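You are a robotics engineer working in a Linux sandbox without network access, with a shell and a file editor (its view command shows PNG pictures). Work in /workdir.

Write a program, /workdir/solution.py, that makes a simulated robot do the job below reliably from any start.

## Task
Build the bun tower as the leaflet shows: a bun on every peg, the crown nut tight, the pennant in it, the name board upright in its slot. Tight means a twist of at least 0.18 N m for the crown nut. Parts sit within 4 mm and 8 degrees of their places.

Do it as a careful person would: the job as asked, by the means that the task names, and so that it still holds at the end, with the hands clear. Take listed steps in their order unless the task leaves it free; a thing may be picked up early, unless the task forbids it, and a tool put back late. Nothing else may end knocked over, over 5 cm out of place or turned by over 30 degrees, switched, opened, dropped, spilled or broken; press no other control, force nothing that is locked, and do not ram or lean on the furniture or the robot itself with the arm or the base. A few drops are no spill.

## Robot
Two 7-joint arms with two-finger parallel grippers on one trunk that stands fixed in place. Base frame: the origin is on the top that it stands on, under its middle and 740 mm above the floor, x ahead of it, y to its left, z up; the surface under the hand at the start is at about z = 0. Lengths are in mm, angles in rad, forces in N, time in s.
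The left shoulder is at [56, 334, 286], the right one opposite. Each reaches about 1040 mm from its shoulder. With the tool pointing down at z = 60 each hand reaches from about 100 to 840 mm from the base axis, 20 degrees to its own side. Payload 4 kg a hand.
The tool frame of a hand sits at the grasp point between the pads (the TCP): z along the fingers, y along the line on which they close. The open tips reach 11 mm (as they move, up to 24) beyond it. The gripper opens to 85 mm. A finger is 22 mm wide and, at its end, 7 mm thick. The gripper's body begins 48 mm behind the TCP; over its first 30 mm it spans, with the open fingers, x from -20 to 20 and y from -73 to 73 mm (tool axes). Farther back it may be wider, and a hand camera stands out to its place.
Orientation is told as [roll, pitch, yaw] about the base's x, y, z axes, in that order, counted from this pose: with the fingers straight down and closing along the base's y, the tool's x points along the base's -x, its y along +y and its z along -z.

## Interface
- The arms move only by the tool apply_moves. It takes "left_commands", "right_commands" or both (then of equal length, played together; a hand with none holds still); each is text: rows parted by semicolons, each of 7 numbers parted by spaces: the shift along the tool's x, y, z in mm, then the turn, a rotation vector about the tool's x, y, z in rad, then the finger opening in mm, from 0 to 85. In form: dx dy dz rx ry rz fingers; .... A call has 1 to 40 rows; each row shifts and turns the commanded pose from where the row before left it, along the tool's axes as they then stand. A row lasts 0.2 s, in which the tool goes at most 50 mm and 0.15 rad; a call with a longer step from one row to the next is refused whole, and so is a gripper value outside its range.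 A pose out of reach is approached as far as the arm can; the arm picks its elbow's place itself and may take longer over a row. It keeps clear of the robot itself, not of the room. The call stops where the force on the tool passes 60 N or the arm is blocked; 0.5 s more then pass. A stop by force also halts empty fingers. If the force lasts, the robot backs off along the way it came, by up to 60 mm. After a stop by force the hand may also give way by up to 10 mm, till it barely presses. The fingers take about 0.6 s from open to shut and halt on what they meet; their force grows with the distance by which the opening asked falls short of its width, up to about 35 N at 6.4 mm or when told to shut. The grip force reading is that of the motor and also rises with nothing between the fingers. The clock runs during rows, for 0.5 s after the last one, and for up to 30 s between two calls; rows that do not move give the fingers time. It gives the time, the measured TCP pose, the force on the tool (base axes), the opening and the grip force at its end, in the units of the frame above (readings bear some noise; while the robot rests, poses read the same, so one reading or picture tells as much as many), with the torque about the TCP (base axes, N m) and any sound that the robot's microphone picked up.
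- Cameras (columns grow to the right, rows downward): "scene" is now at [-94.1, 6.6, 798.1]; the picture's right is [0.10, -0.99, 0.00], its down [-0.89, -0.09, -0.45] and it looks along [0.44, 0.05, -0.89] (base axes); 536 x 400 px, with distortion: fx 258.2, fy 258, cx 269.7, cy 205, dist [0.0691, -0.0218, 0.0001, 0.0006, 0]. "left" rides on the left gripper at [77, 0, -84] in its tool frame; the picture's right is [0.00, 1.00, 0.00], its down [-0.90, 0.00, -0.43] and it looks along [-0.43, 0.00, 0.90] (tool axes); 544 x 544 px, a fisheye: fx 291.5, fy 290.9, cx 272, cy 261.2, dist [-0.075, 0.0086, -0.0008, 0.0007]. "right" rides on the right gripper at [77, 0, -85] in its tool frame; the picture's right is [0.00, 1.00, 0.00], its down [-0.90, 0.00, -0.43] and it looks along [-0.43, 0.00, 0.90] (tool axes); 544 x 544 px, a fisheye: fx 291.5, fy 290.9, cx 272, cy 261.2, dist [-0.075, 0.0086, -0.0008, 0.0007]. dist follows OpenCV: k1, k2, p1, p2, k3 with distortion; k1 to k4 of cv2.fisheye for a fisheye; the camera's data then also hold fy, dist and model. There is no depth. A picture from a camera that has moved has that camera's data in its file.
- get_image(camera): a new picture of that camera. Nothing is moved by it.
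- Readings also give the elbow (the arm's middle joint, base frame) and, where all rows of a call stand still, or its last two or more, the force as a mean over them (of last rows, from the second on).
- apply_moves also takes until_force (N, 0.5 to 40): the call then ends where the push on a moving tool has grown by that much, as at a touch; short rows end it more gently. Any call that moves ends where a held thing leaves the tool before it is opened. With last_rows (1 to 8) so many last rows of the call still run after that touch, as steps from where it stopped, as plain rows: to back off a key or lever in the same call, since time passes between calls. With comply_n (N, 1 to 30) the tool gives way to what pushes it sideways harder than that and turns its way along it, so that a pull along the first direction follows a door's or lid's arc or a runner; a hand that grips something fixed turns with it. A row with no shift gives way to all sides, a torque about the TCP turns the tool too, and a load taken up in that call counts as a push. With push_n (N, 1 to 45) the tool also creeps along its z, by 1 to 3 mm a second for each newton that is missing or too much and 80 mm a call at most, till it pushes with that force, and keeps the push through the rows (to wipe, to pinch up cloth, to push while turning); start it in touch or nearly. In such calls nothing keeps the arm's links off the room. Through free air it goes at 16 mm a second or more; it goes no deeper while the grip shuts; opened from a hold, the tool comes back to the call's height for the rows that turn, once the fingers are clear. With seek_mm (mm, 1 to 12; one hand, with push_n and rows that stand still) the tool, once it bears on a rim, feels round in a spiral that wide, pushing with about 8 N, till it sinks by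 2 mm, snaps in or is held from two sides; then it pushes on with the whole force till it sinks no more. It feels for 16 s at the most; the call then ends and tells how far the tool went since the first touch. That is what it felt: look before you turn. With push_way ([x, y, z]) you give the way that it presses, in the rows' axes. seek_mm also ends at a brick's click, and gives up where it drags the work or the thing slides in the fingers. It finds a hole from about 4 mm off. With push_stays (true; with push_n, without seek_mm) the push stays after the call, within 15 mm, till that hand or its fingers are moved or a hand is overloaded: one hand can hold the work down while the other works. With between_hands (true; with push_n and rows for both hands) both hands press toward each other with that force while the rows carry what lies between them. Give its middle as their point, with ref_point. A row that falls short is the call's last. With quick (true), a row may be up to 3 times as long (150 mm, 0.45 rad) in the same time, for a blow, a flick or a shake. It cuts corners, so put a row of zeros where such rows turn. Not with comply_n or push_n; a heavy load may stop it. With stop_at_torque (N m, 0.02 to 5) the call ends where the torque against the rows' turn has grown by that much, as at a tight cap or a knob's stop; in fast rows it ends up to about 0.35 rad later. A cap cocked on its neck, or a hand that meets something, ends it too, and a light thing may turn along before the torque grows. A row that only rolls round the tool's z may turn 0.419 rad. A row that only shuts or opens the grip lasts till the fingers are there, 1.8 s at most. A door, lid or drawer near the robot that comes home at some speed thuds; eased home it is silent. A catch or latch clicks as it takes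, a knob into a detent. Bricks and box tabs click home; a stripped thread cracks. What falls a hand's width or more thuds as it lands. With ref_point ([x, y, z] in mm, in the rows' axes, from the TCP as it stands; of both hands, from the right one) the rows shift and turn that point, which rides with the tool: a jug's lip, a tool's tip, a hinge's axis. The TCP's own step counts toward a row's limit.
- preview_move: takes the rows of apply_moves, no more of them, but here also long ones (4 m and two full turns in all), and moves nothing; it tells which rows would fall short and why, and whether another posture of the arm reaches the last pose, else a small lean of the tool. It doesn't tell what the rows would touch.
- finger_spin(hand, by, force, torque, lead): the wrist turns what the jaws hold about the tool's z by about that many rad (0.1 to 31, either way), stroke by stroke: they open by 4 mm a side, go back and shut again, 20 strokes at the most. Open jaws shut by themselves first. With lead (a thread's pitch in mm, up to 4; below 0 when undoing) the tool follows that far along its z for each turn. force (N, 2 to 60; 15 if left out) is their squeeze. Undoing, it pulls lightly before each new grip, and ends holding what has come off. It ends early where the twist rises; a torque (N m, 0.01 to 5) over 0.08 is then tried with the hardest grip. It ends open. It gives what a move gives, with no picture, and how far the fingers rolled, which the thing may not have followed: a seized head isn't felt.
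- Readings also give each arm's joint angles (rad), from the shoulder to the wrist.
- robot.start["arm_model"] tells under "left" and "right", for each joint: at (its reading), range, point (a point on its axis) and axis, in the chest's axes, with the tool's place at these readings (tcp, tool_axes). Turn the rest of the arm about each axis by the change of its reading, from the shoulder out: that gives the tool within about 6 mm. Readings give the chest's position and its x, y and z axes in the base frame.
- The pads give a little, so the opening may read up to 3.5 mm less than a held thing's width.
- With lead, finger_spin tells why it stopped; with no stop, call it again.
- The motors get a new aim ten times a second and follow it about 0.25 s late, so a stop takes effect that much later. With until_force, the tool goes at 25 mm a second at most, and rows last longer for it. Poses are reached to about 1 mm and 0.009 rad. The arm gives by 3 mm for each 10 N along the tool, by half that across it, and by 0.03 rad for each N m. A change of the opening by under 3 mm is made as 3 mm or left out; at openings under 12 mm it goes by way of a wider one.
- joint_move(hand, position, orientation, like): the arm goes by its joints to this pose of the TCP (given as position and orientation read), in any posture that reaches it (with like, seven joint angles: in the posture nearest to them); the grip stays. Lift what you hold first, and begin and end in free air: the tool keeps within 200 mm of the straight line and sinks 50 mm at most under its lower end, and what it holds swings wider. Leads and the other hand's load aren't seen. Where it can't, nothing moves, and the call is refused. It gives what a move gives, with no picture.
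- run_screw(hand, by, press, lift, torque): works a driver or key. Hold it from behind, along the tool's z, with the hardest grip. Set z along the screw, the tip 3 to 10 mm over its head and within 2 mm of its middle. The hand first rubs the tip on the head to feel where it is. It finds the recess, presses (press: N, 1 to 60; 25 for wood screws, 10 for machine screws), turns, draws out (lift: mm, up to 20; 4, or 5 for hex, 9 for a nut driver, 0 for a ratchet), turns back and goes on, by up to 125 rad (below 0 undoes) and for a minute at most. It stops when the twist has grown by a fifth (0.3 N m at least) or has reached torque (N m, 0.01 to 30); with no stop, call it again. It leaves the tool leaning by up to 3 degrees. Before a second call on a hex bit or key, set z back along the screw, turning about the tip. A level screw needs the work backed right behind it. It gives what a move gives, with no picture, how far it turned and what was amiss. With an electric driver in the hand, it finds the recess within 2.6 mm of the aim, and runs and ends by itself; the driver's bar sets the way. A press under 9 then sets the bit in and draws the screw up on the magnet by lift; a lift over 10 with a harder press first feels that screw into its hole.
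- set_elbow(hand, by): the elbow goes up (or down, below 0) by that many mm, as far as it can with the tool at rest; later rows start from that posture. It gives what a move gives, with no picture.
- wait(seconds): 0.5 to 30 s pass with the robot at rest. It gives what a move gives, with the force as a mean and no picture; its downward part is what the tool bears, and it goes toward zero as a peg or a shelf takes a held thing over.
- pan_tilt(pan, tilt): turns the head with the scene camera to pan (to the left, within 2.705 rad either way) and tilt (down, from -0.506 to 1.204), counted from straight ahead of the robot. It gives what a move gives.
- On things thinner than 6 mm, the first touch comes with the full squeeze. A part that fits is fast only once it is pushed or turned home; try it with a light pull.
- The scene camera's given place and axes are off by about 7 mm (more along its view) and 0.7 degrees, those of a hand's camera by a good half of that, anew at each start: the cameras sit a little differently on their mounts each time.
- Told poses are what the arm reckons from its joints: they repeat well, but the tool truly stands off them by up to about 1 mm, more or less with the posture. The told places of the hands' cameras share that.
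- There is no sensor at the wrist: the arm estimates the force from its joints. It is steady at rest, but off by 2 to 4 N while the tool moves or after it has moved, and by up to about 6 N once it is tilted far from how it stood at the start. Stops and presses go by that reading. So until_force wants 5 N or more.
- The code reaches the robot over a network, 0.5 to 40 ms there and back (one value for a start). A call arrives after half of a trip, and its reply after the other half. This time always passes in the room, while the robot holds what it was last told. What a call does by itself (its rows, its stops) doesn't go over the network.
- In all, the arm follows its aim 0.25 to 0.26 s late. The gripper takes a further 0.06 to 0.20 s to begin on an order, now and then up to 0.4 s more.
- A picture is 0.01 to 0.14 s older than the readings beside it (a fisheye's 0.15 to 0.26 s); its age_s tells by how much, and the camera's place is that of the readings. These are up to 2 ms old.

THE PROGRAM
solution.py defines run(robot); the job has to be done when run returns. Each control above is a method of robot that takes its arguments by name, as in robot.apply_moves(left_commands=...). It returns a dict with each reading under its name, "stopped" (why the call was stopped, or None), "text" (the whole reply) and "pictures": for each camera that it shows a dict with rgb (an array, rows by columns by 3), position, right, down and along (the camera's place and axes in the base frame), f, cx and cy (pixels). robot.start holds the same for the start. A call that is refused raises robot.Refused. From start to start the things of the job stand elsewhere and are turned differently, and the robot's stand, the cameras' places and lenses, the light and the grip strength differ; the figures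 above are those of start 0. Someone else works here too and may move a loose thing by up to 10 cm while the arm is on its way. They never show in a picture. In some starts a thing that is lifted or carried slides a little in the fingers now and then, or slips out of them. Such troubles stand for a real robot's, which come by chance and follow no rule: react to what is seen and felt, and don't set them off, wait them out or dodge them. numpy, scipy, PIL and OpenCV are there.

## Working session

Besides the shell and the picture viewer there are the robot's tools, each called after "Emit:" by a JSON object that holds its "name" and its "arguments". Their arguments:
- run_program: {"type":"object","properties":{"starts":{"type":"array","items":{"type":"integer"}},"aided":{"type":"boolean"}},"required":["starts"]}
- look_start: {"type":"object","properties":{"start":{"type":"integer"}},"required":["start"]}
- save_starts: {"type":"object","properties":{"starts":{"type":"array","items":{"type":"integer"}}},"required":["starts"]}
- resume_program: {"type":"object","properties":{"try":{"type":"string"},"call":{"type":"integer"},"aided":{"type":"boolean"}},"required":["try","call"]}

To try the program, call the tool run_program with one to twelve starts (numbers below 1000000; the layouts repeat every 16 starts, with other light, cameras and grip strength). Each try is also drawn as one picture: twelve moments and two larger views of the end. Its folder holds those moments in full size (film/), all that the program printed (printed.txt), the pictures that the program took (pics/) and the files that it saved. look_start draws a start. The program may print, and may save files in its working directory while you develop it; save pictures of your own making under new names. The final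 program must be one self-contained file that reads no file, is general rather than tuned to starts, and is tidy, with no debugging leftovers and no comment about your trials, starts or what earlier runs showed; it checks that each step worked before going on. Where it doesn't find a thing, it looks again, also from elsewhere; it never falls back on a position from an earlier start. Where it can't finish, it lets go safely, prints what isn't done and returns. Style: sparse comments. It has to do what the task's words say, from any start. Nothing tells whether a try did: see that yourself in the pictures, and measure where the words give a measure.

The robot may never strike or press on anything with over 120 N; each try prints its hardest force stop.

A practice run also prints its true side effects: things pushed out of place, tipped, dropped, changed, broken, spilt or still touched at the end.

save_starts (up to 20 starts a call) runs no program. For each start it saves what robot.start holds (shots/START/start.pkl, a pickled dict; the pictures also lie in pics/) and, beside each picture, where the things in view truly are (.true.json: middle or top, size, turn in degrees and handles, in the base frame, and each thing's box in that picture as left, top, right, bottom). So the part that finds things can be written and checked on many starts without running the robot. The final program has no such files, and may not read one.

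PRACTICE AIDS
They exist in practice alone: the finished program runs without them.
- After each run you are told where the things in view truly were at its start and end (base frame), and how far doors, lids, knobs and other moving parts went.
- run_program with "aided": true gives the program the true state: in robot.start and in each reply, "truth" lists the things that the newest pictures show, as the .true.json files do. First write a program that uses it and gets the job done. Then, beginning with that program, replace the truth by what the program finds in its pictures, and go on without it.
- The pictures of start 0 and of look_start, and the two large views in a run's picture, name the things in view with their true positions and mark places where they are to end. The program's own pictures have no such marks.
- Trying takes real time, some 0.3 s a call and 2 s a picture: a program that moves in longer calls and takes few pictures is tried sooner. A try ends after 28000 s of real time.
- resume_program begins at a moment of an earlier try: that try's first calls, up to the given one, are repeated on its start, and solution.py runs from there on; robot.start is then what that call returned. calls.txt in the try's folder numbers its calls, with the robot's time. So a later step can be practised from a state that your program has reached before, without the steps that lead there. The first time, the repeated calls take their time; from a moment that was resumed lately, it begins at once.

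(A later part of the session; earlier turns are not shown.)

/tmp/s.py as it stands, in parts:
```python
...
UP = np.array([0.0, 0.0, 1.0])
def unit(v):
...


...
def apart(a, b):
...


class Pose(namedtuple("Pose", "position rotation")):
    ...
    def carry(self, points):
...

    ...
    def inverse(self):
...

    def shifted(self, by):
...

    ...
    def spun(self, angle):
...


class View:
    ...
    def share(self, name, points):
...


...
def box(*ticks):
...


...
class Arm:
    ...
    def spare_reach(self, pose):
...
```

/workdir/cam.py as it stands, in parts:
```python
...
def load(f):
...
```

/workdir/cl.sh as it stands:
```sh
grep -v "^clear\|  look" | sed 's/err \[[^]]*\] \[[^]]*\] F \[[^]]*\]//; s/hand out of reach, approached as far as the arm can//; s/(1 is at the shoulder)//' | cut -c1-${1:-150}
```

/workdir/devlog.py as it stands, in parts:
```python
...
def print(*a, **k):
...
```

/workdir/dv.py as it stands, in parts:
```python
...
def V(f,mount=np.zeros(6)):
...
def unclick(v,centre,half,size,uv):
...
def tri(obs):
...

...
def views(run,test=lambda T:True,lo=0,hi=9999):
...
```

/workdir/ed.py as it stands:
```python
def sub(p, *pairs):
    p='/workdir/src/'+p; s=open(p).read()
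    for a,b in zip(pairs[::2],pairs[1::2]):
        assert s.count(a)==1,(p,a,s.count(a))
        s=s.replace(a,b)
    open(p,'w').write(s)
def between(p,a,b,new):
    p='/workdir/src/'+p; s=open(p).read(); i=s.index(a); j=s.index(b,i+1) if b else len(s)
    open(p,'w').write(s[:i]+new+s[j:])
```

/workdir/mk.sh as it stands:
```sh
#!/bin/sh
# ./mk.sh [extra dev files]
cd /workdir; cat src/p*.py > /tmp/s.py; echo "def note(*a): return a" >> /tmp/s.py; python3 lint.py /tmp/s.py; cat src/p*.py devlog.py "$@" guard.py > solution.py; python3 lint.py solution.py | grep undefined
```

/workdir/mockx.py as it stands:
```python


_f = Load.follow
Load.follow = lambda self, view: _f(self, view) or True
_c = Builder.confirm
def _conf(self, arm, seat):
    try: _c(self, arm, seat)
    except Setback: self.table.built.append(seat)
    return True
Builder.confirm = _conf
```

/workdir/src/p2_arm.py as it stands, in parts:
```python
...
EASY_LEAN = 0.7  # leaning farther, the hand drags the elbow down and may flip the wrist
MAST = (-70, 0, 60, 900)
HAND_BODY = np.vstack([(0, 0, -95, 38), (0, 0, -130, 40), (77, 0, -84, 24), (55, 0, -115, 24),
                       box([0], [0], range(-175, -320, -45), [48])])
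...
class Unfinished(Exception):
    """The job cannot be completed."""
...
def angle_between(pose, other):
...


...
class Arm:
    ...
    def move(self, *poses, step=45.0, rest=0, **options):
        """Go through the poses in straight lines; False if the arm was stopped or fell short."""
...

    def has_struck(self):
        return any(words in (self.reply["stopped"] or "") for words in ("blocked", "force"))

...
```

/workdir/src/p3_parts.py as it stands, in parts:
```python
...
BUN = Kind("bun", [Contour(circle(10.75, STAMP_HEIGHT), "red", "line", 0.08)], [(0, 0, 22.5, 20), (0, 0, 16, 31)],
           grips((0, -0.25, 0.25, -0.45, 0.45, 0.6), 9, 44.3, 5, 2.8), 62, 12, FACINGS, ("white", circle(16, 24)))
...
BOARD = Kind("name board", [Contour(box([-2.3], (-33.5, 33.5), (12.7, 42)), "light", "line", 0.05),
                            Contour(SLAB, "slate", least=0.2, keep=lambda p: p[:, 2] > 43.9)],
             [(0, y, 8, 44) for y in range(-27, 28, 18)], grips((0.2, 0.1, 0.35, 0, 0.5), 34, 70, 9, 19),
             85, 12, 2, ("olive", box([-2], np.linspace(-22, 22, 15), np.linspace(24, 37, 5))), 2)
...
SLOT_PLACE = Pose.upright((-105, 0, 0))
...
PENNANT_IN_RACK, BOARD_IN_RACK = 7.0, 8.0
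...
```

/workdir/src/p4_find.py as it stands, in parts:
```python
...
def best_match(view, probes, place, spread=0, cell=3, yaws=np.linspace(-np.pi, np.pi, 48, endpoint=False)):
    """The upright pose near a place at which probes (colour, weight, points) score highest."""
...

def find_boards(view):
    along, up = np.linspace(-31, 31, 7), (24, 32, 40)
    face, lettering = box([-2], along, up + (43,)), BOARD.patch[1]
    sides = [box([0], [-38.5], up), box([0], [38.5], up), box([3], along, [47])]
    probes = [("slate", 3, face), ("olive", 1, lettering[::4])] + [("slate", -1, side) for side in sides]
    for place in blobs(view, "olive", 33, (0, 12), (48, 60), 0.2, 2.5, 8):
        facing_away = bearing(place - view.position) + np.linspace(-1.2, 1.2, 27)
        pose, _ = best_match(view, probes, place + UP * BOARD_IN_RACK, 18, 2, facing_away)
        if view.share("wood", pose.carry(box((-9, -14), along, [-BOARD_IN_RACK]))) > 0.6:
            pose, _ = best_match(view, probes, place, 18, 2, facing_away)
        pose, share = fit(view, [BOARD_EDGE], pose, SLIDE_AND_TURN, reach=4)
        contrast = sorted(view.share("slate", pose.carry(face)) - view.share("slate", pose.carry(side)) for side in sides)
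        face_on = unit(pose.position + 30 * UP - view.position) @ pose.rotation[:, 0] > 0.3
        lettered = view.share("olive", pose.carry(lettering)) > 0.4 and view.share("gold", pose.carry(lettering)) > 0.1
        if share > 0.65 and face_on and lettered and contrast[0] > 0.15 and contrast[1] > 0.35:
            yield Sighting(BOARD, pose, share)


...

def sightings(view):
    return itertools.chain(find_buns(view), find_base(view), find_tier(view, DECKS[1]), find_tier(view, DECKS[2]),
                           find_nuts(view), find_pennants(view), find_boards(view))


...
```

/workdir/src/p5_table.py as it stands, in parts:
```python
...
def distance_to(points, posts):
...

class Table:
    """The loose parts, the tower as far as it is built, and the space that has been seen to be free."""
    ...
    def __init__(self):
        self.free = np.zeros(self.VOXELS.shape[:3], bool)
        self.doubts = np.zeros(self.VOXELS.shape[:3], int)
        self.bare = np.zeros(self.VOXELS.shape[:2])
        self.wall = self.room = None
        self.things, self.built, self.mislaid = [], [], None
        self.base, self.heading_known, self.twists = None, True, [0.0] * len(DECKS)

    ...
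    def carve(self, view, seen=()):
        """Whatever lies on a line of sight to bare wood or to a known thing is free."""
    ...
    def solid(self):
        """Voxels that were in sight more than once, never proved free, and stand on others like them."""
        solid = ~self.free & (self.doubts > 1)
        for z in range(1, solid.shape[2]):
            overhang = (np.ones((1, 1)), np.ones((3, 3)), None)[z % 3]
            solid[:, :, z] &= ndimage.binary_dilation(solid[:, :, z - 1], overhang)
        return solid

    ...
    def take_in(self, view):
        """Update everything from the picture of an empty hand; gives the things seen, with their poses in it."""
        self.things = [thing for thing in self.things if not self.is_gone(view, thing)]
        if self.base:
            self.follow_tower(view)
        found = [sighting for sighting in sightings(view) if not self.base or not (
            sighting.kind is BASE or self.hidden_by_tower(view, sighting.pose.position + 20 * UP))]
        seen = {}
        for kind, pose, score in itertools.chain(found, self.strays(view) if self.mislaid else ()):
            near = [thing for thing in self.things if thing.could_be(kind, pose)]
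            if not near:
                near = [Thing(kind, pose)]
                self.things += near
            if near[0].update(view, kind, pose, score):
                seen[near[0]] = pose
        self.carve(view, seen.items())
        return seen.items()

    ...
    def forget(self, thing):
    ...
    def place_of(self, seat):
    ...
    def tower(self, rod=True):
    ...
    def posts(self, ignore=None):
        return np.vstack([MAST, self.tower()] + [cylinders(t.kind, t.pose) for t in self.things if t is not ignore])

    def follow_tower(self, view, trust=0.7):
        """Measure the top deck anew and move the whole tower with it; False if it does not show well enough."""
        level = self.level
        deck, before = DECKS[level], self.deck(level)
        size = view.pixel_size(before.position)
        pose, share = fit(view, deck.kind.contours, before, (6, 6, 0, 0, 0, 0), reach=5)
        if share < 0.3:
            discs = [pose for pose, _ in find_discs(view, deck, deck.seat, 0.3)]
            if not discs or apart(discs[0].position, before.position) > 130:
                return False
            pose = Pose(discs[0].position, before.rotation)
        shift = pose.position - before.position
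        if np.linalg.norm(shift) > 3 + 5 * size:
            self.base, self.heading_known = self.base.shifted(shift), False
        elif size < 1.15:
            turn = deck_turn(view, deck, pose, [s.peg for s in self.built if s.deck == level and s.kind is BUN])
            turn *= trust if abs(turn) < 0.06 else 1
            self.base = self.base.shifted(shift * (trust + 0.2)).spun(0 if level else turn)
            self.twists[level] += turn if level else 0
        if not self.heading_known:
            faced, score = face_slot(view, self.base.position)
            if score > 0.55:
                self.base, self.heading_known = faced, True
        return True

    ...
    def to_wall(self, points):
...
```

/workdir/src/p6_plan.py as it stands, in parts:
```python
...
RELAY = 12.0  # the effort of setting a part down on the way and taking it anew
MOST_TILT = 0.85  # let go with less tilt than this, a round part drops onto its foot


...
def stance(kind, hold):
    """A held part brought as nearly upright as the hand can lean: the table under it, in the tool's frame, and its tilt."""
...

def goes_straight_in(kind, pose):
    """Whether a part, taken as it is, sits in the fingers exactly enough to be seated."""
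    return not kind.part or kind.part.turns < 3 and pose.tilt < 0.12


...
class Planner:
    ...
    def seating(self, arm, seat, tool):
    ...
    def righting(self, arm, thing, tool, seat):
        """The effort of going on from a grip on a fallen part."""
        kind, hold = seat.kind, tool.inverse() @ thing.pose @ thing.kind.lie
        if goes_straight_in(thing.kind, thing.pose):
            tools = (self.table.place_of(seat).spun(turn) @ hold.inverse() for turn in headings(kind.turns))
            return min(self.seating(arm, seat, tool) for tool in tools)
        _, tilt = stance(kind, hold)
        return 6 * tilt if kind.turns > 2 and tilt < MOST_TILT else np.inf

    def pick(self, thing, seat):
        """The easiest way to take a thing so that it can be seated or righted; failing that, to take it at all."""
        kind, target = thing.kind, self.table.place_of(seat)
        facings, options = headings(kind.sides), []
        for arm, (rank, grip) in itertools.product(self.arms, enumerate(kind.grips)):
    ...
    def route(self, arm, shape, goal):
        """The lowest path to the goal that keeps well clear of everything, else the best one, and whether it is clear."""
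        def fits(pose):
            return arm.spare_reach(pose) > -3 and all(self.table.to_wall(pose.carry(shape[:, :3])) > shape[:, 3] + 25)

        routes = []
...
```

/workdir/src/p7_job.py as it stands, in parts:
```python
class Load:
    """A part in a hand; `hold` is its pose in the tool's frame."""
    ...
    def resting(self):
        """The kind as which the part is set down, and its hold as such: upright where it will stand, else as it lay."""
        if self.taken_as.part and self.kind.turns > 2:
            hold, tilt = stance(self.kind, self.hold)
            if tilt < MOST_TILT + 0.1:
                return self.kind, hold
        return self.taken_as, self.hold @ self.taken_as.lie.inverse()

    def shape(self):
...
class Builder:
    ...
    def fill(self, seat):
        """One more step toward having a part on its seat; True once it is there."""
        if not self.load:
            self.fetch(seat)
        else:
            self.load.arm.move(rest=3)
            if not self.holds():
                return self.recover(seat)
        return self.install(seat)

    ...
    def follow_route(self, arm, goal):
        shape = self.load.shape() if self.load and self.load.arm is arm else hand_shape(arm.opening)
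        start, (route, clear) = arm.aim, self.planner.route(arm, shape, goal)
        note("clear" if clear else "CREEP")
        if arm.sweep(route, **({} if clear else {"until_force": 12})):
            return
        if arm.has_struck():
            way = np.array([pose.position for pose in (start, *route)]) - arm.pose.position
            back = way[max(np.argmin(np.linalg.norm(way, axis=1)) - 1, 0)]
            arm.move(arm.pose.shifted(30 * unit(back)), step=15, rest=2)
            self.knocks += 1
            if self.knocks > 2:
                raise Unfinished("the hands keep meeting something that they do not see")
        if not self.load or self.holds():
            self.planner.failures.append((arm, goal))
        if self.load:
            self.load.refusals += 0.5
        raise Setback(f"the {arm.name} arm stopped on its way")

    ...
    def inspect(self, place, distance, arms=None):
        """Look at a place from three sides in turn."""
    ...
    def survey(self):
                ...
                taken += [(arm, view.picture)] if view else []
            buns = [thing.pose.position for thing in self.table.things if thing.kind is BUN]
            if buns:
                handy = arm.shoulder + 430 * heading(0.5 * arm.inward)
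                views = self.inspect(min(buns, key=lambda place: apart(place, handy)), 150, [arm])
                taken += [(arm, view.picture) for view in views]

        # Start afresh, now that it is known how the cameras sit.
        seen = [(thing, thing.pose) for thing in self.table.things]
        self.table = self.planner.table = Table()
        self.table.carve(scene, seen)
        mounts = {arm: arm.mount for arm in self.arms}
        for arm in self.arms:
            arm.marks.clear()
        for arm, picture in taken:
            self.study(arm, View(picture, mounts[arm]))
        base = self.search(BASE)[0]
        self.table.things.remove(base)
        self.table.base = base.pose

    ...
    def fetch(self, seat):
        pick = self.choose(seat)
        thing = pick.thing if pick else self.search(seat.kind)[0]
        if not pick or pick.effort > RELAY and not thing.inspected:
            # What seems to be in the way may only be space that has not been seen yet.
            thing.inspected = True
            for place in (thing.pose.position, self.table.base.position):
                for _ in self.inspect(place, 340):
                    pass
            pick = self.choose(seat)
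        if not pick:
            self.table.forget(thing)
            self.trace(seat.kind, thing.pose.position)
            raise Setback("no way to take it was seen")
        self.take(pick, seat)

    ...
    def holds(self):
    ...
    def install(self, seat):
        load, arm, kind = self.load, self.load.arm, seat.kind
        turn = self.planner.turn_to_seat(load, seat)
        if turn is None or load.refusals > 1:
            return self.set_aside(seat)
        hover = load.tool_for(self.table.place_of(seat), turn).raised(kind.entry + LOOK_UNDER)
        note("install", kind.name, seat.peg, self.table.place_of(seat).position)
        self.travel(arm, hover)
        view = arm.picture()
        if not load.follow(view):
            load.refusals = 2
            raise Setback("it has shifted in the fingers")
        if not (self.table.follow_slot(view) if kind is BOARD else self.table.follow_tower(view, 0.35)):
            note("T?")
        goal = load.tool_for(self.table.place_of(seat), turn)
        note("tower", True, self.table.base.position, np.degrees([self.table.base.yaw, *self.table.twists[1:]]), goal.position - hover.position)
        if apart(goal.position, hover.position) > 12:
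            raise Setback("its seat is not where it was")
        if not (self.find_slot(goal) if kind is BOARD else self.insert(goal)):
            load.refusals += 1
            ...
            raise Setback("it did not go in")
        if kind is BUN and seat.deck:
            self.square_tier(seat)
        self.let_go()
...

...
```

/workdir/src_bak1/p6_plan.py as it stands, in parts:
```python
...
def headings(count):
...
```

View /workdir/v/a.png

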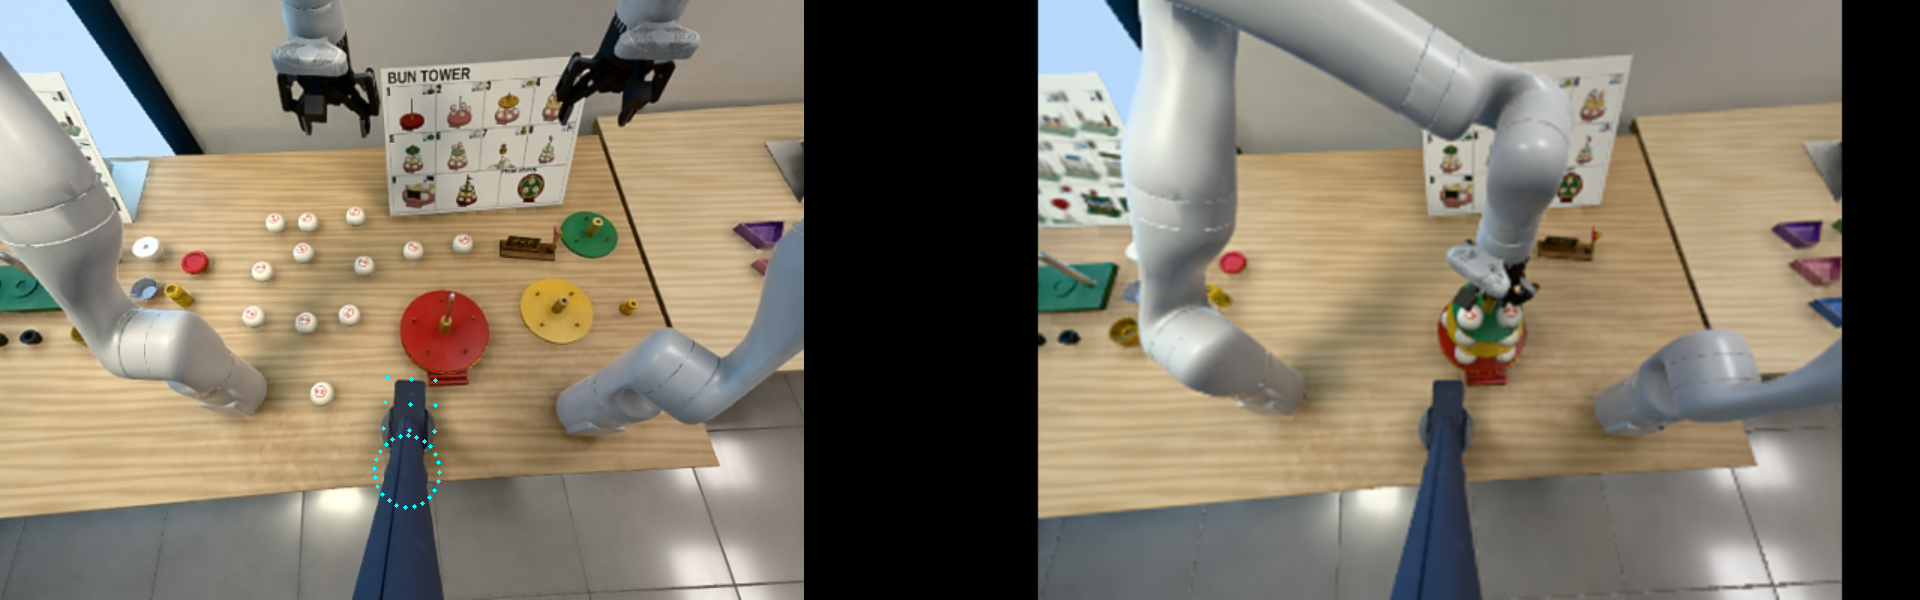

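```bash
cd /workdir && cat > t42.py <<'E'
from dv import *
run='032_start67'
s=V(f'/workdir/keep/{run}/pics/000_scene.png')
v=next(views(run,lo=138,hi=138)); tg=np.array([0,0,100.])
print(tri([(s,np.array([410,381])/1.5),(v,unclick(v,tg,330,500,(1297-1000,251)))]))
print(tri([(s,np.array([410,381])/1.5),(v,unclick(v,tg,330,500,(1305-1000,251)))]))
for z in (0,50): print([s.hit(np.array(u)/1.5,z) for u in ((383,430),(435,430),(235,413),(265,385),(558,410),(590,434))])
E
python3 t42.py; grep -h "would meet" keep/0*/log.txt | sed 's/err.*q [-0-9. ]*//' | cut -c1-170 | awk 'NR%3==1' | head -24
```

```text
(array([ 71.1,   3.5, 106.8]), [1.1, 1.1])
(array([ 75. ,   6.3, 106.9]), [5.8, 5.8])
[array([-2. , 50.4,  0. ]), array([  3.5, -50.1,   0. ]), array([ 16.3, 341.3,   0. ]), array([ 73.2, 295.1,   0. ]), array([  56.1, -289.9,    0. ]), array([  15.1, -344.7,    0. ])]
[array([-8. , 47.4, 50. ]), array([ -2.8, -46.8,  50. ]), array([  9.1, 320.1,  50. ]), array([ 62.5, 276.7,  50. ]), array([  46.5, -271.5,   50. ]), array([   8.1, -322.8,   50. ])]
  230 l [ 110.9 -224.7   96.5] left hand out of reach, approached as far as the arm can: row 14 (row 14: the arm would meet the other arm; short by 9.0 mm and 0.122 rad)
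  234 l [ 110.9 -224.7   96.5] left hand out of reach, approached as far as the arm can: row 4 (row 4: the arm would meet the other arm; short by 1.0 mm and 0.122 rad)
  905 l [ 238.9 -282.7  116.3] left hand out of reach, approached as far as the arm can: row 31 (row 31: the arm would meet the other arm; short by 3.0 mm and 0.07 rad)
  911 l [ 238.9 -282.7  116.3] left hand out of reach, approached as far as the arm can: row 2 (row 2: the arm would meet the other arm; short by 6.0 mm and 0.122 rad)
  633 r [-15.  -93.2 210.2] right hand out of reach, approached as far as the arm can: row 36 (row 36: the arm would meet the robot's body; short by 6.0 mm and 0.035 rad)
  544 r [ -22.1 -128.4   90.2] right hand out of reach, approached as far as the arm can: row 2 (row 2: the arm would meet the robot's body; short by 5.0 mm and 0.087 rad
  1815 r [ 133.4 -140.7   79.5] right hand out of reach, approached as far as the arm can: row 9 (row 9: the arm would meet the robot's body; short by 28.0 mm and 0.0 rad
  1904 l [ 133.4 -140.7   79.5] left hand out of reach, approached as far as the arm can: row 9 (row 9: the arm would meet the robot's body; short by 39.0 mm and 0.0 rad)
  594 r [-44.2 240.6  94.4] right hand out of reach, approached as far as the arm can: row 4 (row 4: the arm would meet the other arm; short by 5.0 mm and 0.122 rad)
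  494 r [ 148.4 -842.4  350. ] right hand out of reach, approached as far as the arm can: row 1 (row 1: the arm would meet the other arm; short by 35.0 mm and 0.0 rad)
  497 r [ 148.4 -842.4  350. ] right hand out of reach, approached as far as the arm can: row 1 (row 1: the arm would meet the other arm; short by 35.0 mm and 0.0 rad)
  499 r [ 148.4 -842.4  350. ] right hand out of reach, approached as far as the arm can: row 1 (row 1: the arm would meet the other arm; short by 35.0 mm and 0.0 rad)
  501 r [ 148.4 -842.4  350. ] right hand out of reach, approached as far as the arm can: row 1 (row 1: the arm would meet the other arm; short by 35.0 mm and 0.0 rad)
  504 r [ 148.4 -842.4  350. ] right hand out of reach, approached as far as the arm can: row 1 (row 1: the arm would meet the other arm; short by 35.0 mm and 0.0 rad)
  506 r [ 148.4 -842.4  350. ] right hand out of reach, approached as far as the arm can: row 1 (row 1: the arm would meet the other arm; short by 35.0 mm and 0.0 rad)
  508 r [ 148.4 -842.4  350. ] right hand out of reach, approached as far as the arm can: row 1 (row 1: the arm would meet the other arm; short by 35.0 mm and 0.0 rad)
  512 r [ 148.4 -842.4  350. ] right hand out of reach, approached as far as the arm can: row 1 (row 1: the arm would meet the other arm; short by 35.0 mm and 0.0 rad)
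```

```bash
cd /workdir && python3 - <<'E'
from ed import *
sub('p7_job.py','''        seen = [(thing, thing.pose) for thing in self.table.things]
        self.table = self.planner.table = Table()
        self.table.carve(scene, seen)
''','''        self.table = self.planner.table = Table()
        self.table.carve(scene)
''',
'''        if self.taken_as.part and self.kind.turns > 2:
            hold, tilt = stance(self.kind, self.hold)
            if tilt < MOST_TILT + 0.1:
                return self.kind, hold
''','''        hold, tilt = stance(self.kind, self.hold)
        if self.taken_as.part and tilt < 1.12 * most_tilt(self.kind):
            return self.kind, hold
''',
'''        """One more step toward having a part on its seat; True once it is there."""
''','''        """One more step toward having a part on its seat; True once it is there."""
        if not self.table.heading_known:
            free = [arm for arm in self.arms if not self.load or arm is not self.load.arm]
            for _ in self.inspect((self.table.base @ SLOT_PLACE).position, 220, free):
                if self.table.heading_known:
                    break
''',
'''        if arm.has_struck():
            way = np.array([pose.position for pose in (start, *route)]) - arm.pose.position
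            back = way[max(np.argmin(np.linalg.norm(way, axis=1)) - 1, 0)]
            arm.move(arm.pose.shifted(30 * unit(back)), step=15, rest=2)
            self.knocks += 1
            if self.knocks > 2:
                raise Unfinished("the hands keep meeting something that they do not see")
        if not self.load or self.holds():
            self.planner.failures.append((arm, goal))
''','''        self.knocks += arm.has_struck()
        if not self.load or self.holds():
            self.planner.failures.append((arm, goal))
            arm.retrace([start, *route])
        if self.knocks > 2:
            raise Unfinished("the hands keep meeting something that they do not see")
''',
'''        self.table.forget(thing)
        self.load = Load(arm, thing)
''','''        self.table.forget(thing)
        self.table.board_in_rack &= kind is not BOARD
        self.load = Load(arm, thing)
''',
'''        if apart(goal.position, hover.position) > 12:
''','''        if apart(goal.position, hover.position) > (12 if self.table.heading_known else 4):
''',
'''        if kind is BUN and seat.deck:
''','''        if kind is BUN and seat.deck and self.table.heading_known:
''')
sub('p2_arm.py','''MAST = (-70, 0, 60, 900)
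''','''# The mast with its foot and the arms' pedestals, as upright cylinders (x, y, radius, top).
TRUNK = np.array([(-70, 0, 60, 900), (0, 0, 50, 100), (48, 0, 23, 107), (60, 330, 70, 450), (60, -330, 70, 450)], float)
''',
'''    def has_struck(self):
''','''    def retrace(self, route):
        """Go back by two steps of a route that was broken off."""
        away = [np.linalg.norm(pose.position - self.pose.position) + 300 * angle_between(pose, self.pose) for pose in route]
        passed = route[:max(np.argmin(away), 1)]
        self.move(*passed[:-3:-1], step=20, rest=2)

    def has_struck(self):
''')
sub('p5_table.py','''        solid = ~self.free & (self.doubts > 1)
''','''        ground = self.VOXELS[:, :, :1]
        known = (distance_to(ground, TRUNK) < 60) | (distance_to(ground, self.tower()) < 15)
        solid = ~self.free & ~known & (self.doubts > 1)
''','np.vstack([MAST, self.tower()]','np.vstack([TRUNK, self.tower()]',
'''        self.things, self.built, self.mislaid = [], [], None
''','''        self.things, self.built, self.mislaid, self.board_in_rack = [], [], None, True
''','''        found = [sighting for sighting in sightings(view) if not self.base or not (''','''        found = [sighting for sighting in sightings(view, self.board_in_rack) if not self.base or not (''',
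'''                self.base, self.heading_known = faced, True
''','''                self.base, self.heading_known, self.twists[level] = faced, True, 0.0
''')
sub('p4_find.py','def find_boards(view):','def find_boards(view, z):',
'''place + UP * BOARD_IN_RACK, 18, 2, facing_away)
        if view.share("wood", pose.carry(box((-9, -14), along, [-BOARD_IN_RACK]))) > 0.6:
            pose, _ = best_match(view, probes, place, 18, 2, facing_away)
''','''place + UP * z, 18, 2, facing_away)
''','def sightings(view):','def sightings(view, board_in_rack):','find_boards(view))','find_boards(view, BOARD_IN_RACK * board_in_rack))')
sub('p6_plan.py','''MOST_TILT = 0.85  # let go with less tilt than this, a round part drops onto its foot
''','',
'''def goes_straight_in(kind, pose):
''','''def most_tilt(kind):
    """Let go with less tilt than this, a part comes to stand on its foot."""
    return 0.85 if kind.turns > 2 else 0.04 * (kind is BOARD)


def goes_straight_in(kind, pose):
''',
'''        if goes_straight_in(thing.kind, thing.pose):
            tools = (self.table.place_of(seat).spun(turn) @ hold.inverse() for turn in headings(kind.turns))
            return min(self.seating(arm, seat, tool) for tool in tools)
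        _, tilt = stance(kind, hold)
        return 6 * tilt if kind.turns > 2 and tilt < MOST_TILT else np.inf
''','''        _, tilt = stance(kind, hold)
        standing_up = 6 * tilt if tilt < most_tilt(kind) else np.inf
        if not goes_straight_in(thing.kind, thing.pose):
            return standing_up
        tools = (self.table.place_of(seat).spun(turn) @ hold.inverse() for turn in headings(kind.turns))
        return min(standing_up + RELAY / 2, *(self.seating(arm, seat, tool) for tool in tools))
''')
E
./mk.sh; python3 t40.py | cut -c1-200 | sed -n '2p;4p;6p;10p;13p;16p'; python3 t41.py 032_start67 45; sed -n 478,497p keep/032_start58/log.txt | sh cl.sh 130
```

```text
unused globals []
long lines [] lines 1687
1 [ 210 -209] -11 l  2.2(154, 17)  1.6(151, 15)  2.9(133, 16)  1.8(137,  6)  3.2(113, 15) | r  inf(-89, 17)  inf(-73, 15)  inf(-104, 16)  inf(-55,  6)  inf(-108, 15)
3 [101 -75] 6 l  inf(108, -3)  inf(111,  0)  inf( 83,-11)  1.9(110,  5)  inf( 60,-15) | r  inf( -3, -3)  inf(  0,  0)  inf( -3,-11)  2.7(  6,  5)  inf(  3,-15)
5 [ 241 -276] 5 l  inf( 77, -7)  3.2( 72,  5)  inf( 83,-53)  1.8( 66,  6)  inf( 85,-80) | r  inf(-126, -7)  inf(-88,  5)  inf(-357,-53)  inf(-59,  6)  inf(-360,-80)
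9 [ 280 -284] -4 l  1.6( 71, 17)  1.0( 59, 15)  inf( 86,-14)  1.8( 47,  6)  inf( 99,-49) | r  inf(-84, 17)  inf(-55, 15)  inf(-198,-14)  inf(-26,  6)  inf(-420,-49)
12 [217 -58] -2 l  0.9( 86, 17)  1.0( 99, 15)  0.9( 70, 16)  1.8(115,  6)  1.9( 61,  5) | r  1.1( 29, 17)  1.0( 45, 15)  1.5( 11, 16)  1.8( 60,  6)  2.7(  3,  5)
15 [ 178 -572] 0 l  inf(-198, 17)  inf(-201, 15)  inf(-195, 16)  inf(-205,  6)  inf(-194, 15) | r  inf( -5, 17)  1.8(  4, 15)  inf(-14, 16)  2.2( 17,  6)  inf(-15, 15)
[[inf, 3.7, inf, 1.8, inf], [inf, 4.7, inf, 2.5, inf]]
[[inf, 3.7, inf, 1.8, inf], [inf, 4.7, inf, 2.5, inf]]
```

```bash
cd /workdir && python3 - <<'E'
from ed import *
sub('p2_arm.py','(48, 0, 23, 107), (60, 330, 70, 450), (60, -330, 70, 450)','(45, 0, 20, 100), (60, 330, 64, 450), (60, -330, 64, 450)')
E
python3 t40.py | cut -c1-200 | sed -n '4p;6p;10p'; grep -h "take name" keep/02[3-9]*/log.txt keep/031*/log.txt | grep -v FALLEN | sed 's/.*\] //' | awk '{print $2}' | sort | uniq -c; n=$(grep -n "would meet" keep/032_start58/log.txt | head -1 | cut -d: -f1); sed -n "$((n-4)),$((n+3))p" keep/032_start58/log.txt | grep -v look | cut -c1-260; grep -n "would meet" keep/032_start55/log.txt | cut -c1-260
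```

```text
3 [101 -75] 6 l  2.8(108,  2)  1.6(111,  6)  inf( 83,-11)  1.7(110,  6)  inf( 60,-15) | r  inf( -3,  2)  inf(  0,  6)  inf( -3,-11)  2.5(  6,  6)  inf(  3,-15)
5 [ 241 -276] 5 l  inf( 77, -1)  2.5( 72, 11)  inf( 83,-47)  1.8( 66,  6)  inf( 85,-74) | r  inf(-126, -1)  inf(-88, 11)  inf(-357,-47)  inf(-59,  6)  inf(-360,-74)
9 [ 280 -284] -4 l  1.6( 71, 17)  1.0( 59, 15)  inf( 86, -8)  1.8( 47,  6)  inf( 99,-43) | r  inf(-84, 17)  inf(-55, 15)  inf(-198, -8)  inf(-26,  6)  inf(-420,-43)
     10 0
     32 0.1
     32 0.2
      1 0.35
      2 0.5
clear
  489 r [156.1 218.8 210.2] err [ 0.6 -0.5 -1.6] [-1  2  1] F [ 2.1 -0.6 -1.8] g 85.1 q 0.4 1.6 -0.8  
clear
  492 r [-17.  231.8 187.6] err [136.2 -24.3  21. ] [  276    41 -2283] F [1.  0.4 0.1] g 85.1 q 0.4 1.6 -0.6  right hand out of reach, approached as far as the arm can: row 4 (row 4: the arm would meet the other arm; short by 11.0 mm and 0.087 rad)
take bun [582.7 264.6   0. ] left 0 1.05 1.8 
clear
  494 r [ 148.4 -842.4  350. ] err [ -30.2 1050.2 -141.6] [-30 340 962] F [ 1.1  0.3 -0.1] g 85.1 q 0.4 1.6 -0.6  right hand out of reach, approached as far as the arm can: row 1 (row 1: the arm would meet the other arm; short by 35.0 mm and 0.0 rad)
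357:  550 r [269.  -65.6 223.3] err [-108.8  384.7   99.1] [   1   -1 3116] F [-1.9 -0.9 -0.4] g 44.1 q 0.0 1.2 -1.9  right hand out of reach, approached as far as the arm can: row 8 (row 8: the arm would meet the other arm; short by 25.0 mm and 0.105 rad)
382:  594 r [-44.2 240.6  94.4] err [25.8 -5.2 25.1] [   4    2 1303] F [-0.4  0.5 -0.2] g 61.5 q -0.2 0.7 -0.7  right hand out of reach, approached as far as the arm can: row 4 (row 4: the arm would meet the other arm; short by 5.0 mm and 0.122 rad)
```

```bash
cd /workdir && python3 - <<'E'
from ed import *
sub('p6_plan.py','''            return arm.spare_reach(pose) > -3 and all(self.table.to_wall(pose.carry(shape[:, :3])) > shape[:, 3] + 25)
''','''            points = pose.carry(shape[:, :3])
            room = np.minimum(self.table.to_wall(points) - 25, distance_to(points, TRUNK) - 10)
            return arm.spare_reach(pose) > -3 and all(room > shape[:, 3])
''')
E
./mk.sh mockx.py; (time python3 mock.py 032_start67 110) 2>&1 | tail -8; grep -c CREEP /tmp/mock/log.txt; grep "^take\|^install\|^down\|^##" /tmp/mock/log.txt | tail -8
```

```text
unused globals []
long lines [] lines 1689
The bun tower is built.

real	1m11.140s
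user	1m21.379s
sys	0m1.357s
1
down [390.  10.   0.] 
take crown nut [391.2   9.6   0. ] left 0 -0.79 0.7 
install crown nut None [205.7 -64.9 181.5]
take pennant [ 418.1 -304.1    7. ] right 0 1.47 1.1 
install pennant None [204.9 -65.  188. ]
take name board [ 420.4 -236.3    8. ] left 0.1 3.09 2.3 
install name board None [101.  -76.2   8. ]
## The bun tower is built.
```

```bash
cd /workdir && cat sab.py plan.py exp2.py; cat sm.py
```

```text
# dev only: let parts fall on purpose, to practise the recovery
class _Sab:
    def __init__(self, robot): self._r = robot; self.fuse = None; self.truth = {}
    def __getattr__(self, n): return getattr(self._r, n)
    def get_image(self, **k):
        r = self._r.get_image(**k)
        if r.get('truth') is not None:
            import json
            open('truth.jsonl', 'a').write(json.dumps({'pos': list(map(float, r['pictures'][k['camera']]['position'])), 'truth': r['truth']}, default=float) + '\n')
        return r
    def apply_moves(self, **k):
        key = next(n for n in k if n.endswith('_commands')); rows = [r.split() for r in k[key].split(';')]
        moving = any(abs(float(x)) > 1e-4 for r in rows for x in r[:6])
        if self.fuse is None or float(rows[0][6]) > 0 or not moving or 'push_n' in k: return self._r.apply_moves(**k)
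        if self.fuse >= len(rows):
            self.fuse -= len(rows); return self._r.apply_moves(**k)
        n, self.fuse = self.fuse, None
        rows = (rows + [['0'] * 7] * 3)[:n + 3]
        rows = [r[:6] + ['85' if i >= n else '0'] for i, r in enumerate(rows)] + [['0'] * 7] * 4
        r = dict(self._r.apply_moves(**{key: ';'.join(' '.join(x) for x in rows[:40])}))
        r['stopped'] = 'the held thing left the tool'; r['text'] += '\nDROPPED'
        return r
PLAN = [(0,1),(1,1),(2,1),(3,1),(4,0),(5,0),(6,1),(10,0),(11,1),(14,0),(15,1)]
FLIP = 0


def run(robot):
    import traceback
    robot = _Sab(robot)
    rng = np.random.default_rng(int(abs(sum(robot.start['pictures']['scene']['position'])) * 1000))
    b = Builder(robot); b.survey()
    seats = list(leaflet()); todo = []
    if FLIP:
        arm = b.arms[int(rng.integers(2))]; st = arm.station(-1.2, 312, 0, 360); b.travel(arm, st)
        az, sl = arm.polar(st)[0], arm.forearm(st)[1]; sg = rng.choice([-1, 1])
        straight = backed(Pose(backed(st, WRIST).position, tool_axes(az, -np.pi / 2 - sl)), -WRIST)
        for pose, like in ((straight, [0, 0, 0]), (straight, [2.7 * sg, 0, 0]), (Pose(st.position, tool_axes(az + 2.5)), [2.7 * sg, -1.5, -.6])):
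            try:
                arm.read(robot.joint_move(hand=arm.name, position=pose.position.tolist(), orientation=Rotation.from_matrix(pose.rotation @ FINGERS_DOWN).as_euler('xyz').tolist(), like=[float(x) for x in [az, 0, 0, 1.7] + like]))
                note('flip', np.array(arm.joints))
            except robot.Refused as e: note('flip refused', e)
        arm.aim = arm.pose
        b.travel(arm, arm.station(0, 400, 0, 360))
    _inst = b.install
    _cand = b.table.candidates
    b.table.candidates = lambda kind: [t for t in _cand(kind) if t.kind.part and t.votes > 0.9] or _cand(kind)
    def install(seat):
        load, arm = b.load, b.load.arm
        turn = b.planner.turn_to_seat(load, seat)
        if todo and turn is not None:
            todo.clear()
            if seat.kind is PENNANT:
                spots, doubt = b.table.spots(100); spot = spots[np.argmin(apart(spots, b.table.base.position + (-30, 330, 0)) + 3 * doubt)]
                b.travel(arm, Pose(spot + 110 * UP, tool_axes(bearing(spot - arm.shoulder) + rng.uniform(-2.5, 2.5), 0.3)))
                arm.fingers(60); arm.fingers(0); raise Setback('DROPPED')
            goal = load.tool_for(b.table.place_of(seat), turn).raised(seat.kind.entry + LOOK_UNDER)
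            n = len(b.planner.route(arm, load.shape(), goal)[0])
            robot.fuse = int(rng.uniform(0, 1.05 if seat.kind is BUN else 0.6) * n)
            note('drop', seat.kind.name, robot.fuse, n)
        return _inst(seat)
    b.install = install
    for i, drop in PLAN:
        b.seat = seats[i]; b.table.mislaid = None; todo[:] = [1] * drop
        try:
            b.persist(b.fill, 12, "no")
            if b.seat.kind is NUT: b.persist(b.tighten, 3, "loose")
        except Exception as e:
            log(traceback.format_exc()); print('FAIL', b.seat.kind.name, repr(e)[:80])
            if b.load:
                try: b.put_down(b.seat)
                except Exception:
                    if b.load: b.let_go()
    b.finish()
"""short summary of a run's log: python3 sm.py runs/NNN_start*"""
import sys,re,numpy as np
def nums(s): return np.array(re.findall(r'-?\d+\.?\d*(?:e-?\d+)?',s),float)
for d in sys.argv[1:]:
    out=[];cur=''
    for l in open(d+'/log.txt'):
        if l.startswith('take'):
            m=re.match(r'take (\w\w\w).*\] (\w)\w+ (\S+) \S+ (\S+)',l); out.append(cur); cur=f'{m[1]}:{m[2]}{m[3] if m[3]!="0" else ""}'+('F'+l.split()[-1] if 'FALLEN' in l else '')
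        elif l.startswith('in hand'):
            v=nums(l)
            if np.linalg.norm(v[:3])>1.2 or np.linalg.norm(v[3:6])>30 or v[6]<.5: cur+=f' H({v[0]:.1f},{v[1]:.1f},{v[2]:.1f}|{v[3]:.0f},{v[4]:.0f},{v[5]:.0f}|{v[6]})'
        elif l.startswith('CREEP'): cur+=' CREEP'
        elif l.startswith('unwind'): cur+=' UNWIND'
        elif l.startswith('T?'): cur+=' T?'
        elif l.startswith('down'): cur+=' DOWN'+('-lying' if 'lying' in l else '')
        elif 'DROPPED' in l: cur+=' DROP'
        elif l.startswith('left '): cur+=' %.0f'%nums(l)[0] if abs(nums(l)[0])>1.5 else ' .'
        elif 'SEEK' in l: cur+=' S'
        elif l.startswith('square') and abs(nums(l)[0])>2: cur+=' q%.0f'%nums(l)[0]
        elif l.startswith('tier turn'): cur+=' t'+l.split()[-1]
        elif l.startswith('spin'): cur+=' sp%.0f'%nums(l)[2]
        elif l.startswith('confirm'):
            if nums(l)[0]<0.5: cur+=' c%.2f'%nums(l)[0]
        elif l.startswith('sits'):
            v=nums(l)
            if np.linalg.norm(v[:2])>2 or v[3]<.5: cur+=f' C({v[0]},{v[1]}|{v[3]})'
        elif l.startswith('##'): cur+=' <'+l.split(': ')[-1].strip()[:26]+'>'
    print(d.split('/')[-1],' | '.join(out+[cur]))
```

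```bash
cd /workdir && sed -i 's/todo.clear()/todo.pop()/' exp2.py && printf 'PLAN = [(0,0),(16,2)]\nFLIP = 0\n' > plan.py && ./mk.sh sab.py plan.py exp2.py && python3 mock.py 032_start67 30 2>&1 | tail -3
```

```text
unused globals []
long lines [] lines 1689
```

Emit:
{"name": "run_program", "arguments": {"starts": [21,19,15,17], "aided": true}}

```text
start 21: the program ran to its end; ended at 903 s after 278 calls; force stops 0; side effects: none; picture: runs/033_start21/film.png
truly, at the start (base frame, mm): bun tower base middle [335.0, -268.0, 92.0], turned -85.0 degrees; wide tower tier middle [108.0, -504.0, 26.0], turned -83.0 degrees; small tower tier middle [410.0, -611.0, 26.0], turned 176.0 degrees; model bun middle [123.0, -251.0, 16.0], turned -18.0 degrees; model bun middle [108.0, 84.0, 16.0], turned 81.0 degrees; model bun middle [328.0, -31.0, 16.0], turned -1.0 degrees; model bun middle [31.0, -121.0, 16.0], turned 126.0 degrees; model bun middle [251.0, -422.0, 16.0], turned 101.0 degrees; model bun middle [338.0, 79.0, 16.0], turned -57.0 degrees; model bun middle [509.0, 27.0, 16.0], turned -61.0 degrees; model bun middle [431.0, 113.0, 16.0], turned -58.0 degrees; model bun middle [301.0, -124.0, 16.0], turned 139.0 degrees; model bun middle [181.0, -86.0, 16.0], turned 37.0 degrees; model bun middle [435.0, 21.0, 16.0], turned 29.0 degrees; model bun middle [439.0, -62.0, 16.0], turned 174.0 degrees; pennant middle [354.0, -508.0, 43.0], turned -26.0 degrees
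truly, at the end (base frame, mm): bun tower base middle [335.0, -268.0, 92.0], turned -85.0 degrees; wide tower tier middle [108.0, -504.0, 26.0], turned -83.0 degrees; small tower tier middle [410.0, -611.0, 26.0], turned 176.0 degrees; model bun middle [123.0, -251.0, 16.0], turned -18.0 degrees; model bun middle [108.0, 84.0, 16.0], turned 81.0 degrees; model bun middle [328.0, -31.0, 16.0], turned -1.0 degrees; model bun middle [31.0, -121.0, 16.0], turned 126.0 degrees; model bun middle [251.0, -422.0, 16.0], turned 101.0 degrees; model bun middle [338.0, 79.0, 16.0], turned -57.0 degrees; model bun middle [509.0, 27.0, 16.0], turned -61.0 degrees; model bun middle [431.0, 113.0, 16.0], turned -58.0 degrees; model bun middle [409.0, -262.0, 40.0], turned 158.0 degrees; model bun middle [181.0, -86.0, 16.0], turned 37.0 degrees; model bun middle [435.0, 21.0, 16.0], turned 29.0 degrees; model bun middle [439.0, -62.0, 16.0], turned 174.0 degrees; pennant middle [354.0, -508.0, 43.0], turned -26.0 degrees
name board: no way to take it was seen
name board: no way to take it was seen
name board: no way to take it was seen
name board: no way to take it was seen
name board: no way to take it was seen
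name board: no way to take it was seen
name board: no way to take it was seen
name board: no way to take it was seen
name board: no way to take it was seen
name board: no way to take it was seen
name board: no way to take it was seen
name board: no way to take it was seen
FAIL name board Unfinished('no')

start 19: the program ran to its end; ended at 973 s after 328 calls; force stops 0; side effects: none; picture: runs/033_start19/film.png
truly, at the start (base frame, mm): bun tower base middle [195.0, -65.0, 92.0], turned -84.0 degrees; wide tower tier middle [271.0, -305.0, 26.0], turned -87.0 degrees; small tower tier middle [471.0, -399.0, 26.0], turned -85.0 degrees; model bun middle [61.0, 172.0, 16.0], turned -4.0 degrees; model bun middle [425.0, -105.0, 16.0], turned 31.0 degrees; model bun middle [231.0, 138.0, 16.0], turned 74.0 degrees; model bun middle [326.0, 343.0, 16.0], turned -172.0 degrees; model bun middle [400.0, 8.0, 16.0], turned -33.0 degrees; model bun middle [354.0, 118.0, 16.0], turned -15.0 degrees; model bun middle [458.0, 338.0, 16.0], turned -64.0 degrees; model bun middle [216.0, 339.0, 16.0], turned -26.0 degrees; model bun middle [489.0, 152.0, 16.0], turned 67.0 degrees; model bun middle [208.0, 227.0, 16.0], turned 179.0 degrees; model bun middle [465.0, 263.0, 16.0], turned 54.0 degrees; model bun middle [380.0, 261.0, 16.0], turned -58.0 degrees; pennant middle [437.0, -305.0, 43.0], turned -3.0 degrees
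truly, at the end (base frame, mm): bun tower base middle [195.0, -65.0, 92.0], turned -84.0 degrees; wide tower tier middle [271.0, -305.0, 26.0], turned -87.0 degrees; small tower tier middle [471.0, -399.0, 26.0], turned -85.0 degrees; model bun middle [61.0, 172.0, 16.0], turned -4.0 degrees; model bun middle [425.0, -105.0, 16.0], turned 31.0 degrees; model bun middle [269.0, -59.0, 40.0], turned 50.0 degrees; model bun middle [326.0, 343.0, 16.0], turned -172.0 degrees; model bun middle [400.0, 8.0, 16.0], turned -33.0 degrees; model bun middle [354.0, 118.0, 16.0], turned -15.0 degrees; model bun middle [458.0, 338.0, 16.0], turned -64.0 degrees; model bun middle [216.0, 339.0, 16.0], turned -26.0 degrees; model bun middle [489.0, 152.0, 16.0], turned 67.0 degrees; model bun middle [208.0, 227.0, 16.0], turned 179.0 degrees; model bun middle [465.0, 263.0, 16.0], turned 54.0 degrees; model bun middle [380.0, 261.0, 16.0], turned -58.0 degrees; pennant middle [437.0, -305.0, 43.0], turned -3.0 degrees
name board: the left arm stopped on its way
name board: it fell from the fingers
name board: the left arm stopped on its way
name board: it fell from the fingers
name board: it has to be taken another way
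name board: the fingers did not close on it
name board: it is not where it was
FAIL name board Unfinished('no name board is to be found')

start 15: the program ran to its end; ended at 578 s after 221 calls; force stops 0; side effects: none; picture: runs/033_start15/film.png
truly, at the start (base frame, mm): bun tower base middle [273.0, -572.0, 92.0], turned -90.0 degrees; wide tower tier middle [43.0, -778.0, 26.0], turned 4.0 degrees; small tower tier middle [291.0, -926.0, 26.0], turned -16.0 degrees; model bun middle [36.0, -579.0, 16.0], turned -157.0 degrees; model bun middle [5.0, -156.0, 16.0], turned -37.0 degrees; model bun middle [443.0, -318.0, 16.0], turned 77.0 degrees; model bun middle [456.0, -200.0, 16.0], turned 7.0 degrees; model bun middle [164.0, -404.0, 16.0], turned -24.0 degrees; model bun middle [307.0, -389.0, 16.0], turned 89.0 degrees; model bun middle [205.0, -264.0, 16.0], turned -50.0 degrees; model bun middle [170.0, -177.0, 16.0], turned -118.0 degrees; model bun middle [236.0, -83.0, 16.0], turned 86.0 degrees; model bun middle [341.0, -122.0, 16.0], turned -54.0 degrees; model bun middle [4.0, -498.0, 16.0], turned 139.0 degrees; model bun middle [315.0, -310.0, 16.0], turned -148.0 degrees; pennant middle [290.0, -807.0, 43.0], turned 16.0 degrees
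truly, at the end (base frame, mm): bun tower base middle [273.0, -572.0, 92.0], turned -90.0 degrees; wide tower tier middle [43.0, -778.0, 26.0], turned 4.0 degrees; small tower tier middle [291.0, -926.0, 26.0], turned -16.0 degrees; model bun middle [36.0, -579.0, 16.0], turned -157.0 degrees; model bun middle [5.0, -156.0, 16.0], turned -37.0 degrees; model bun middle [443.0, -318.0, 16.0], turned 77.0 degrees; model bun middle [456.0, -200.0, 16.0], turned 7.0 degrees; model bun middle [164.0, -404.0, 16.0], turned -24.0 degrees; model bun middle [348.0, -573.0, 40.0], turned -121.0 degrees; model bun middle [205.0, -264.0, 16.0], turned -50.0 degrees; model bun middle [170.0, -177.0, 16.0], turned -118.0 degrees; model bun middle [236.0, -83.0, 16.0], turned 86.0 degrees; model bun middle [341.0, -122.0, 16.0], turned -54.0 degrees; model bun middle [4.0, -498.0, 16.0], turned 139.0 degrees; model bun middle [315.0, -310.0, 16.0], turned -148.0 degrees; pennant middle [290.0, -807.0, 43.0], turned 16.0 degrees
bun: it did not come up
bun: it fell from the fingers
name board: the right arm stopped on its way
name board: it fell from the fingers
name board: the right arm stopped on its way
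name board: it fell from the fingers

start 17: the program ran to its end; ended at 923 s after 287 calls; force stops 0; side effects: none; picture: runs/033_start17/film.png
truly, at the start (base frame, mm): bun tower base middle [303.0, -227.0, 92.0], turned -101.0 degrees; wide tower tier middle [265.0, -438.0, 26.0], turned -96.0 degrees; small tower tier middle [477.0, -587.0, 26.0], turned 9.0 degrees; model bun middle [197.0, -40.0, 16.0], turned 100.0 degrees; model bun middle [393.0, 101.0, 16.0], turned 59.0 degrees; model bun middle [128.0, -146.0, 16.0], turned 100.0 degrees; model bun middle [73.0, 160.0, 16.0], turned 138.0 degrees; model bun middle [311.0, 37.0, 16.0], turned 112.0 degrees; model bun middle [464.0, 5.0, 16.0], turned 113.0 degrees; model bun middle [575.0, 49.0, 16.0], turned -71.0 degrees; model bun middle [144.0, 71.0, 16.0], turned -20.0 degrees; model bun middle [454.0, -77.0, 16.0], turned -25.0 degrees; model bun middle [431.0, 202.0, 16.0], turned 60.0 degrees; model bun middle [229.0, 116.0, 16.0], turned -44.0 degrees; model bun middle [299.0, 278.0, 16.0], turned -90.0 degrees; pennant middle [445.0, -479.0, 43.0], turned 3.0 degrees
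truly, at the end (base frame, mm): bun tower base middle [303.0, -227.0, 92.0], turned -101.0 degrees; wide tower tier middle [265.0, -438.0, 26.0], turned -96.0 degrees; small tower tier middle [477.0, -587.0, 26.0], turned 9.0 degrees; model bun middle [197.0, -40.0, 16.0], turned 100.0 degrees; model bun middle [393.0, 101.0, 16.0], turned 59.0 degrees; model bun middle [376.0, -243.0, 40.0], turned 103.0 degrees; model bun middle [73.0, 160.0, 16.0], turned 138.0 degrees; model bun middle [311.0, 37.0, 16.0], turned 112.0 degrees; model bun middle [464.0, 5.0, 16.0], turned 113.0 degrees; model bun middle [575.0, 49.0, 16.0], turned -71.0 degrees; model bun middle [144.0, 71.0, 16.0], turned -20.0 degrees; model bun middle [454.0, -77.0, 16.0], turned -25.0 degrees; model bun middle [431.0, 202.0, 16.0], turned 60.0 degrees; model bun middle [229.0, 116.0, 16.0], turned -44.0 degrees; model bun middle [299.0, 278.0, 16.0], turned -90.0 degrees; pennant middle [445.0, -479.0, 43.0], turned 3.0 degrees
name board: no way to take it was seen
name board: no way to take it was seen
name board: no way to take it was seen
name board: no way to take it was seen
name board: no way to take it was seen
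name board: no way to take it was seen
name board: no way to take it was seen
name board: no way to take it was seen
name board: no way to take it was seen
name board: no way to take it was seen
name board: no way to take it was seen
name board: no way to take it was seen
FAIL name board Unfinished('no')
```

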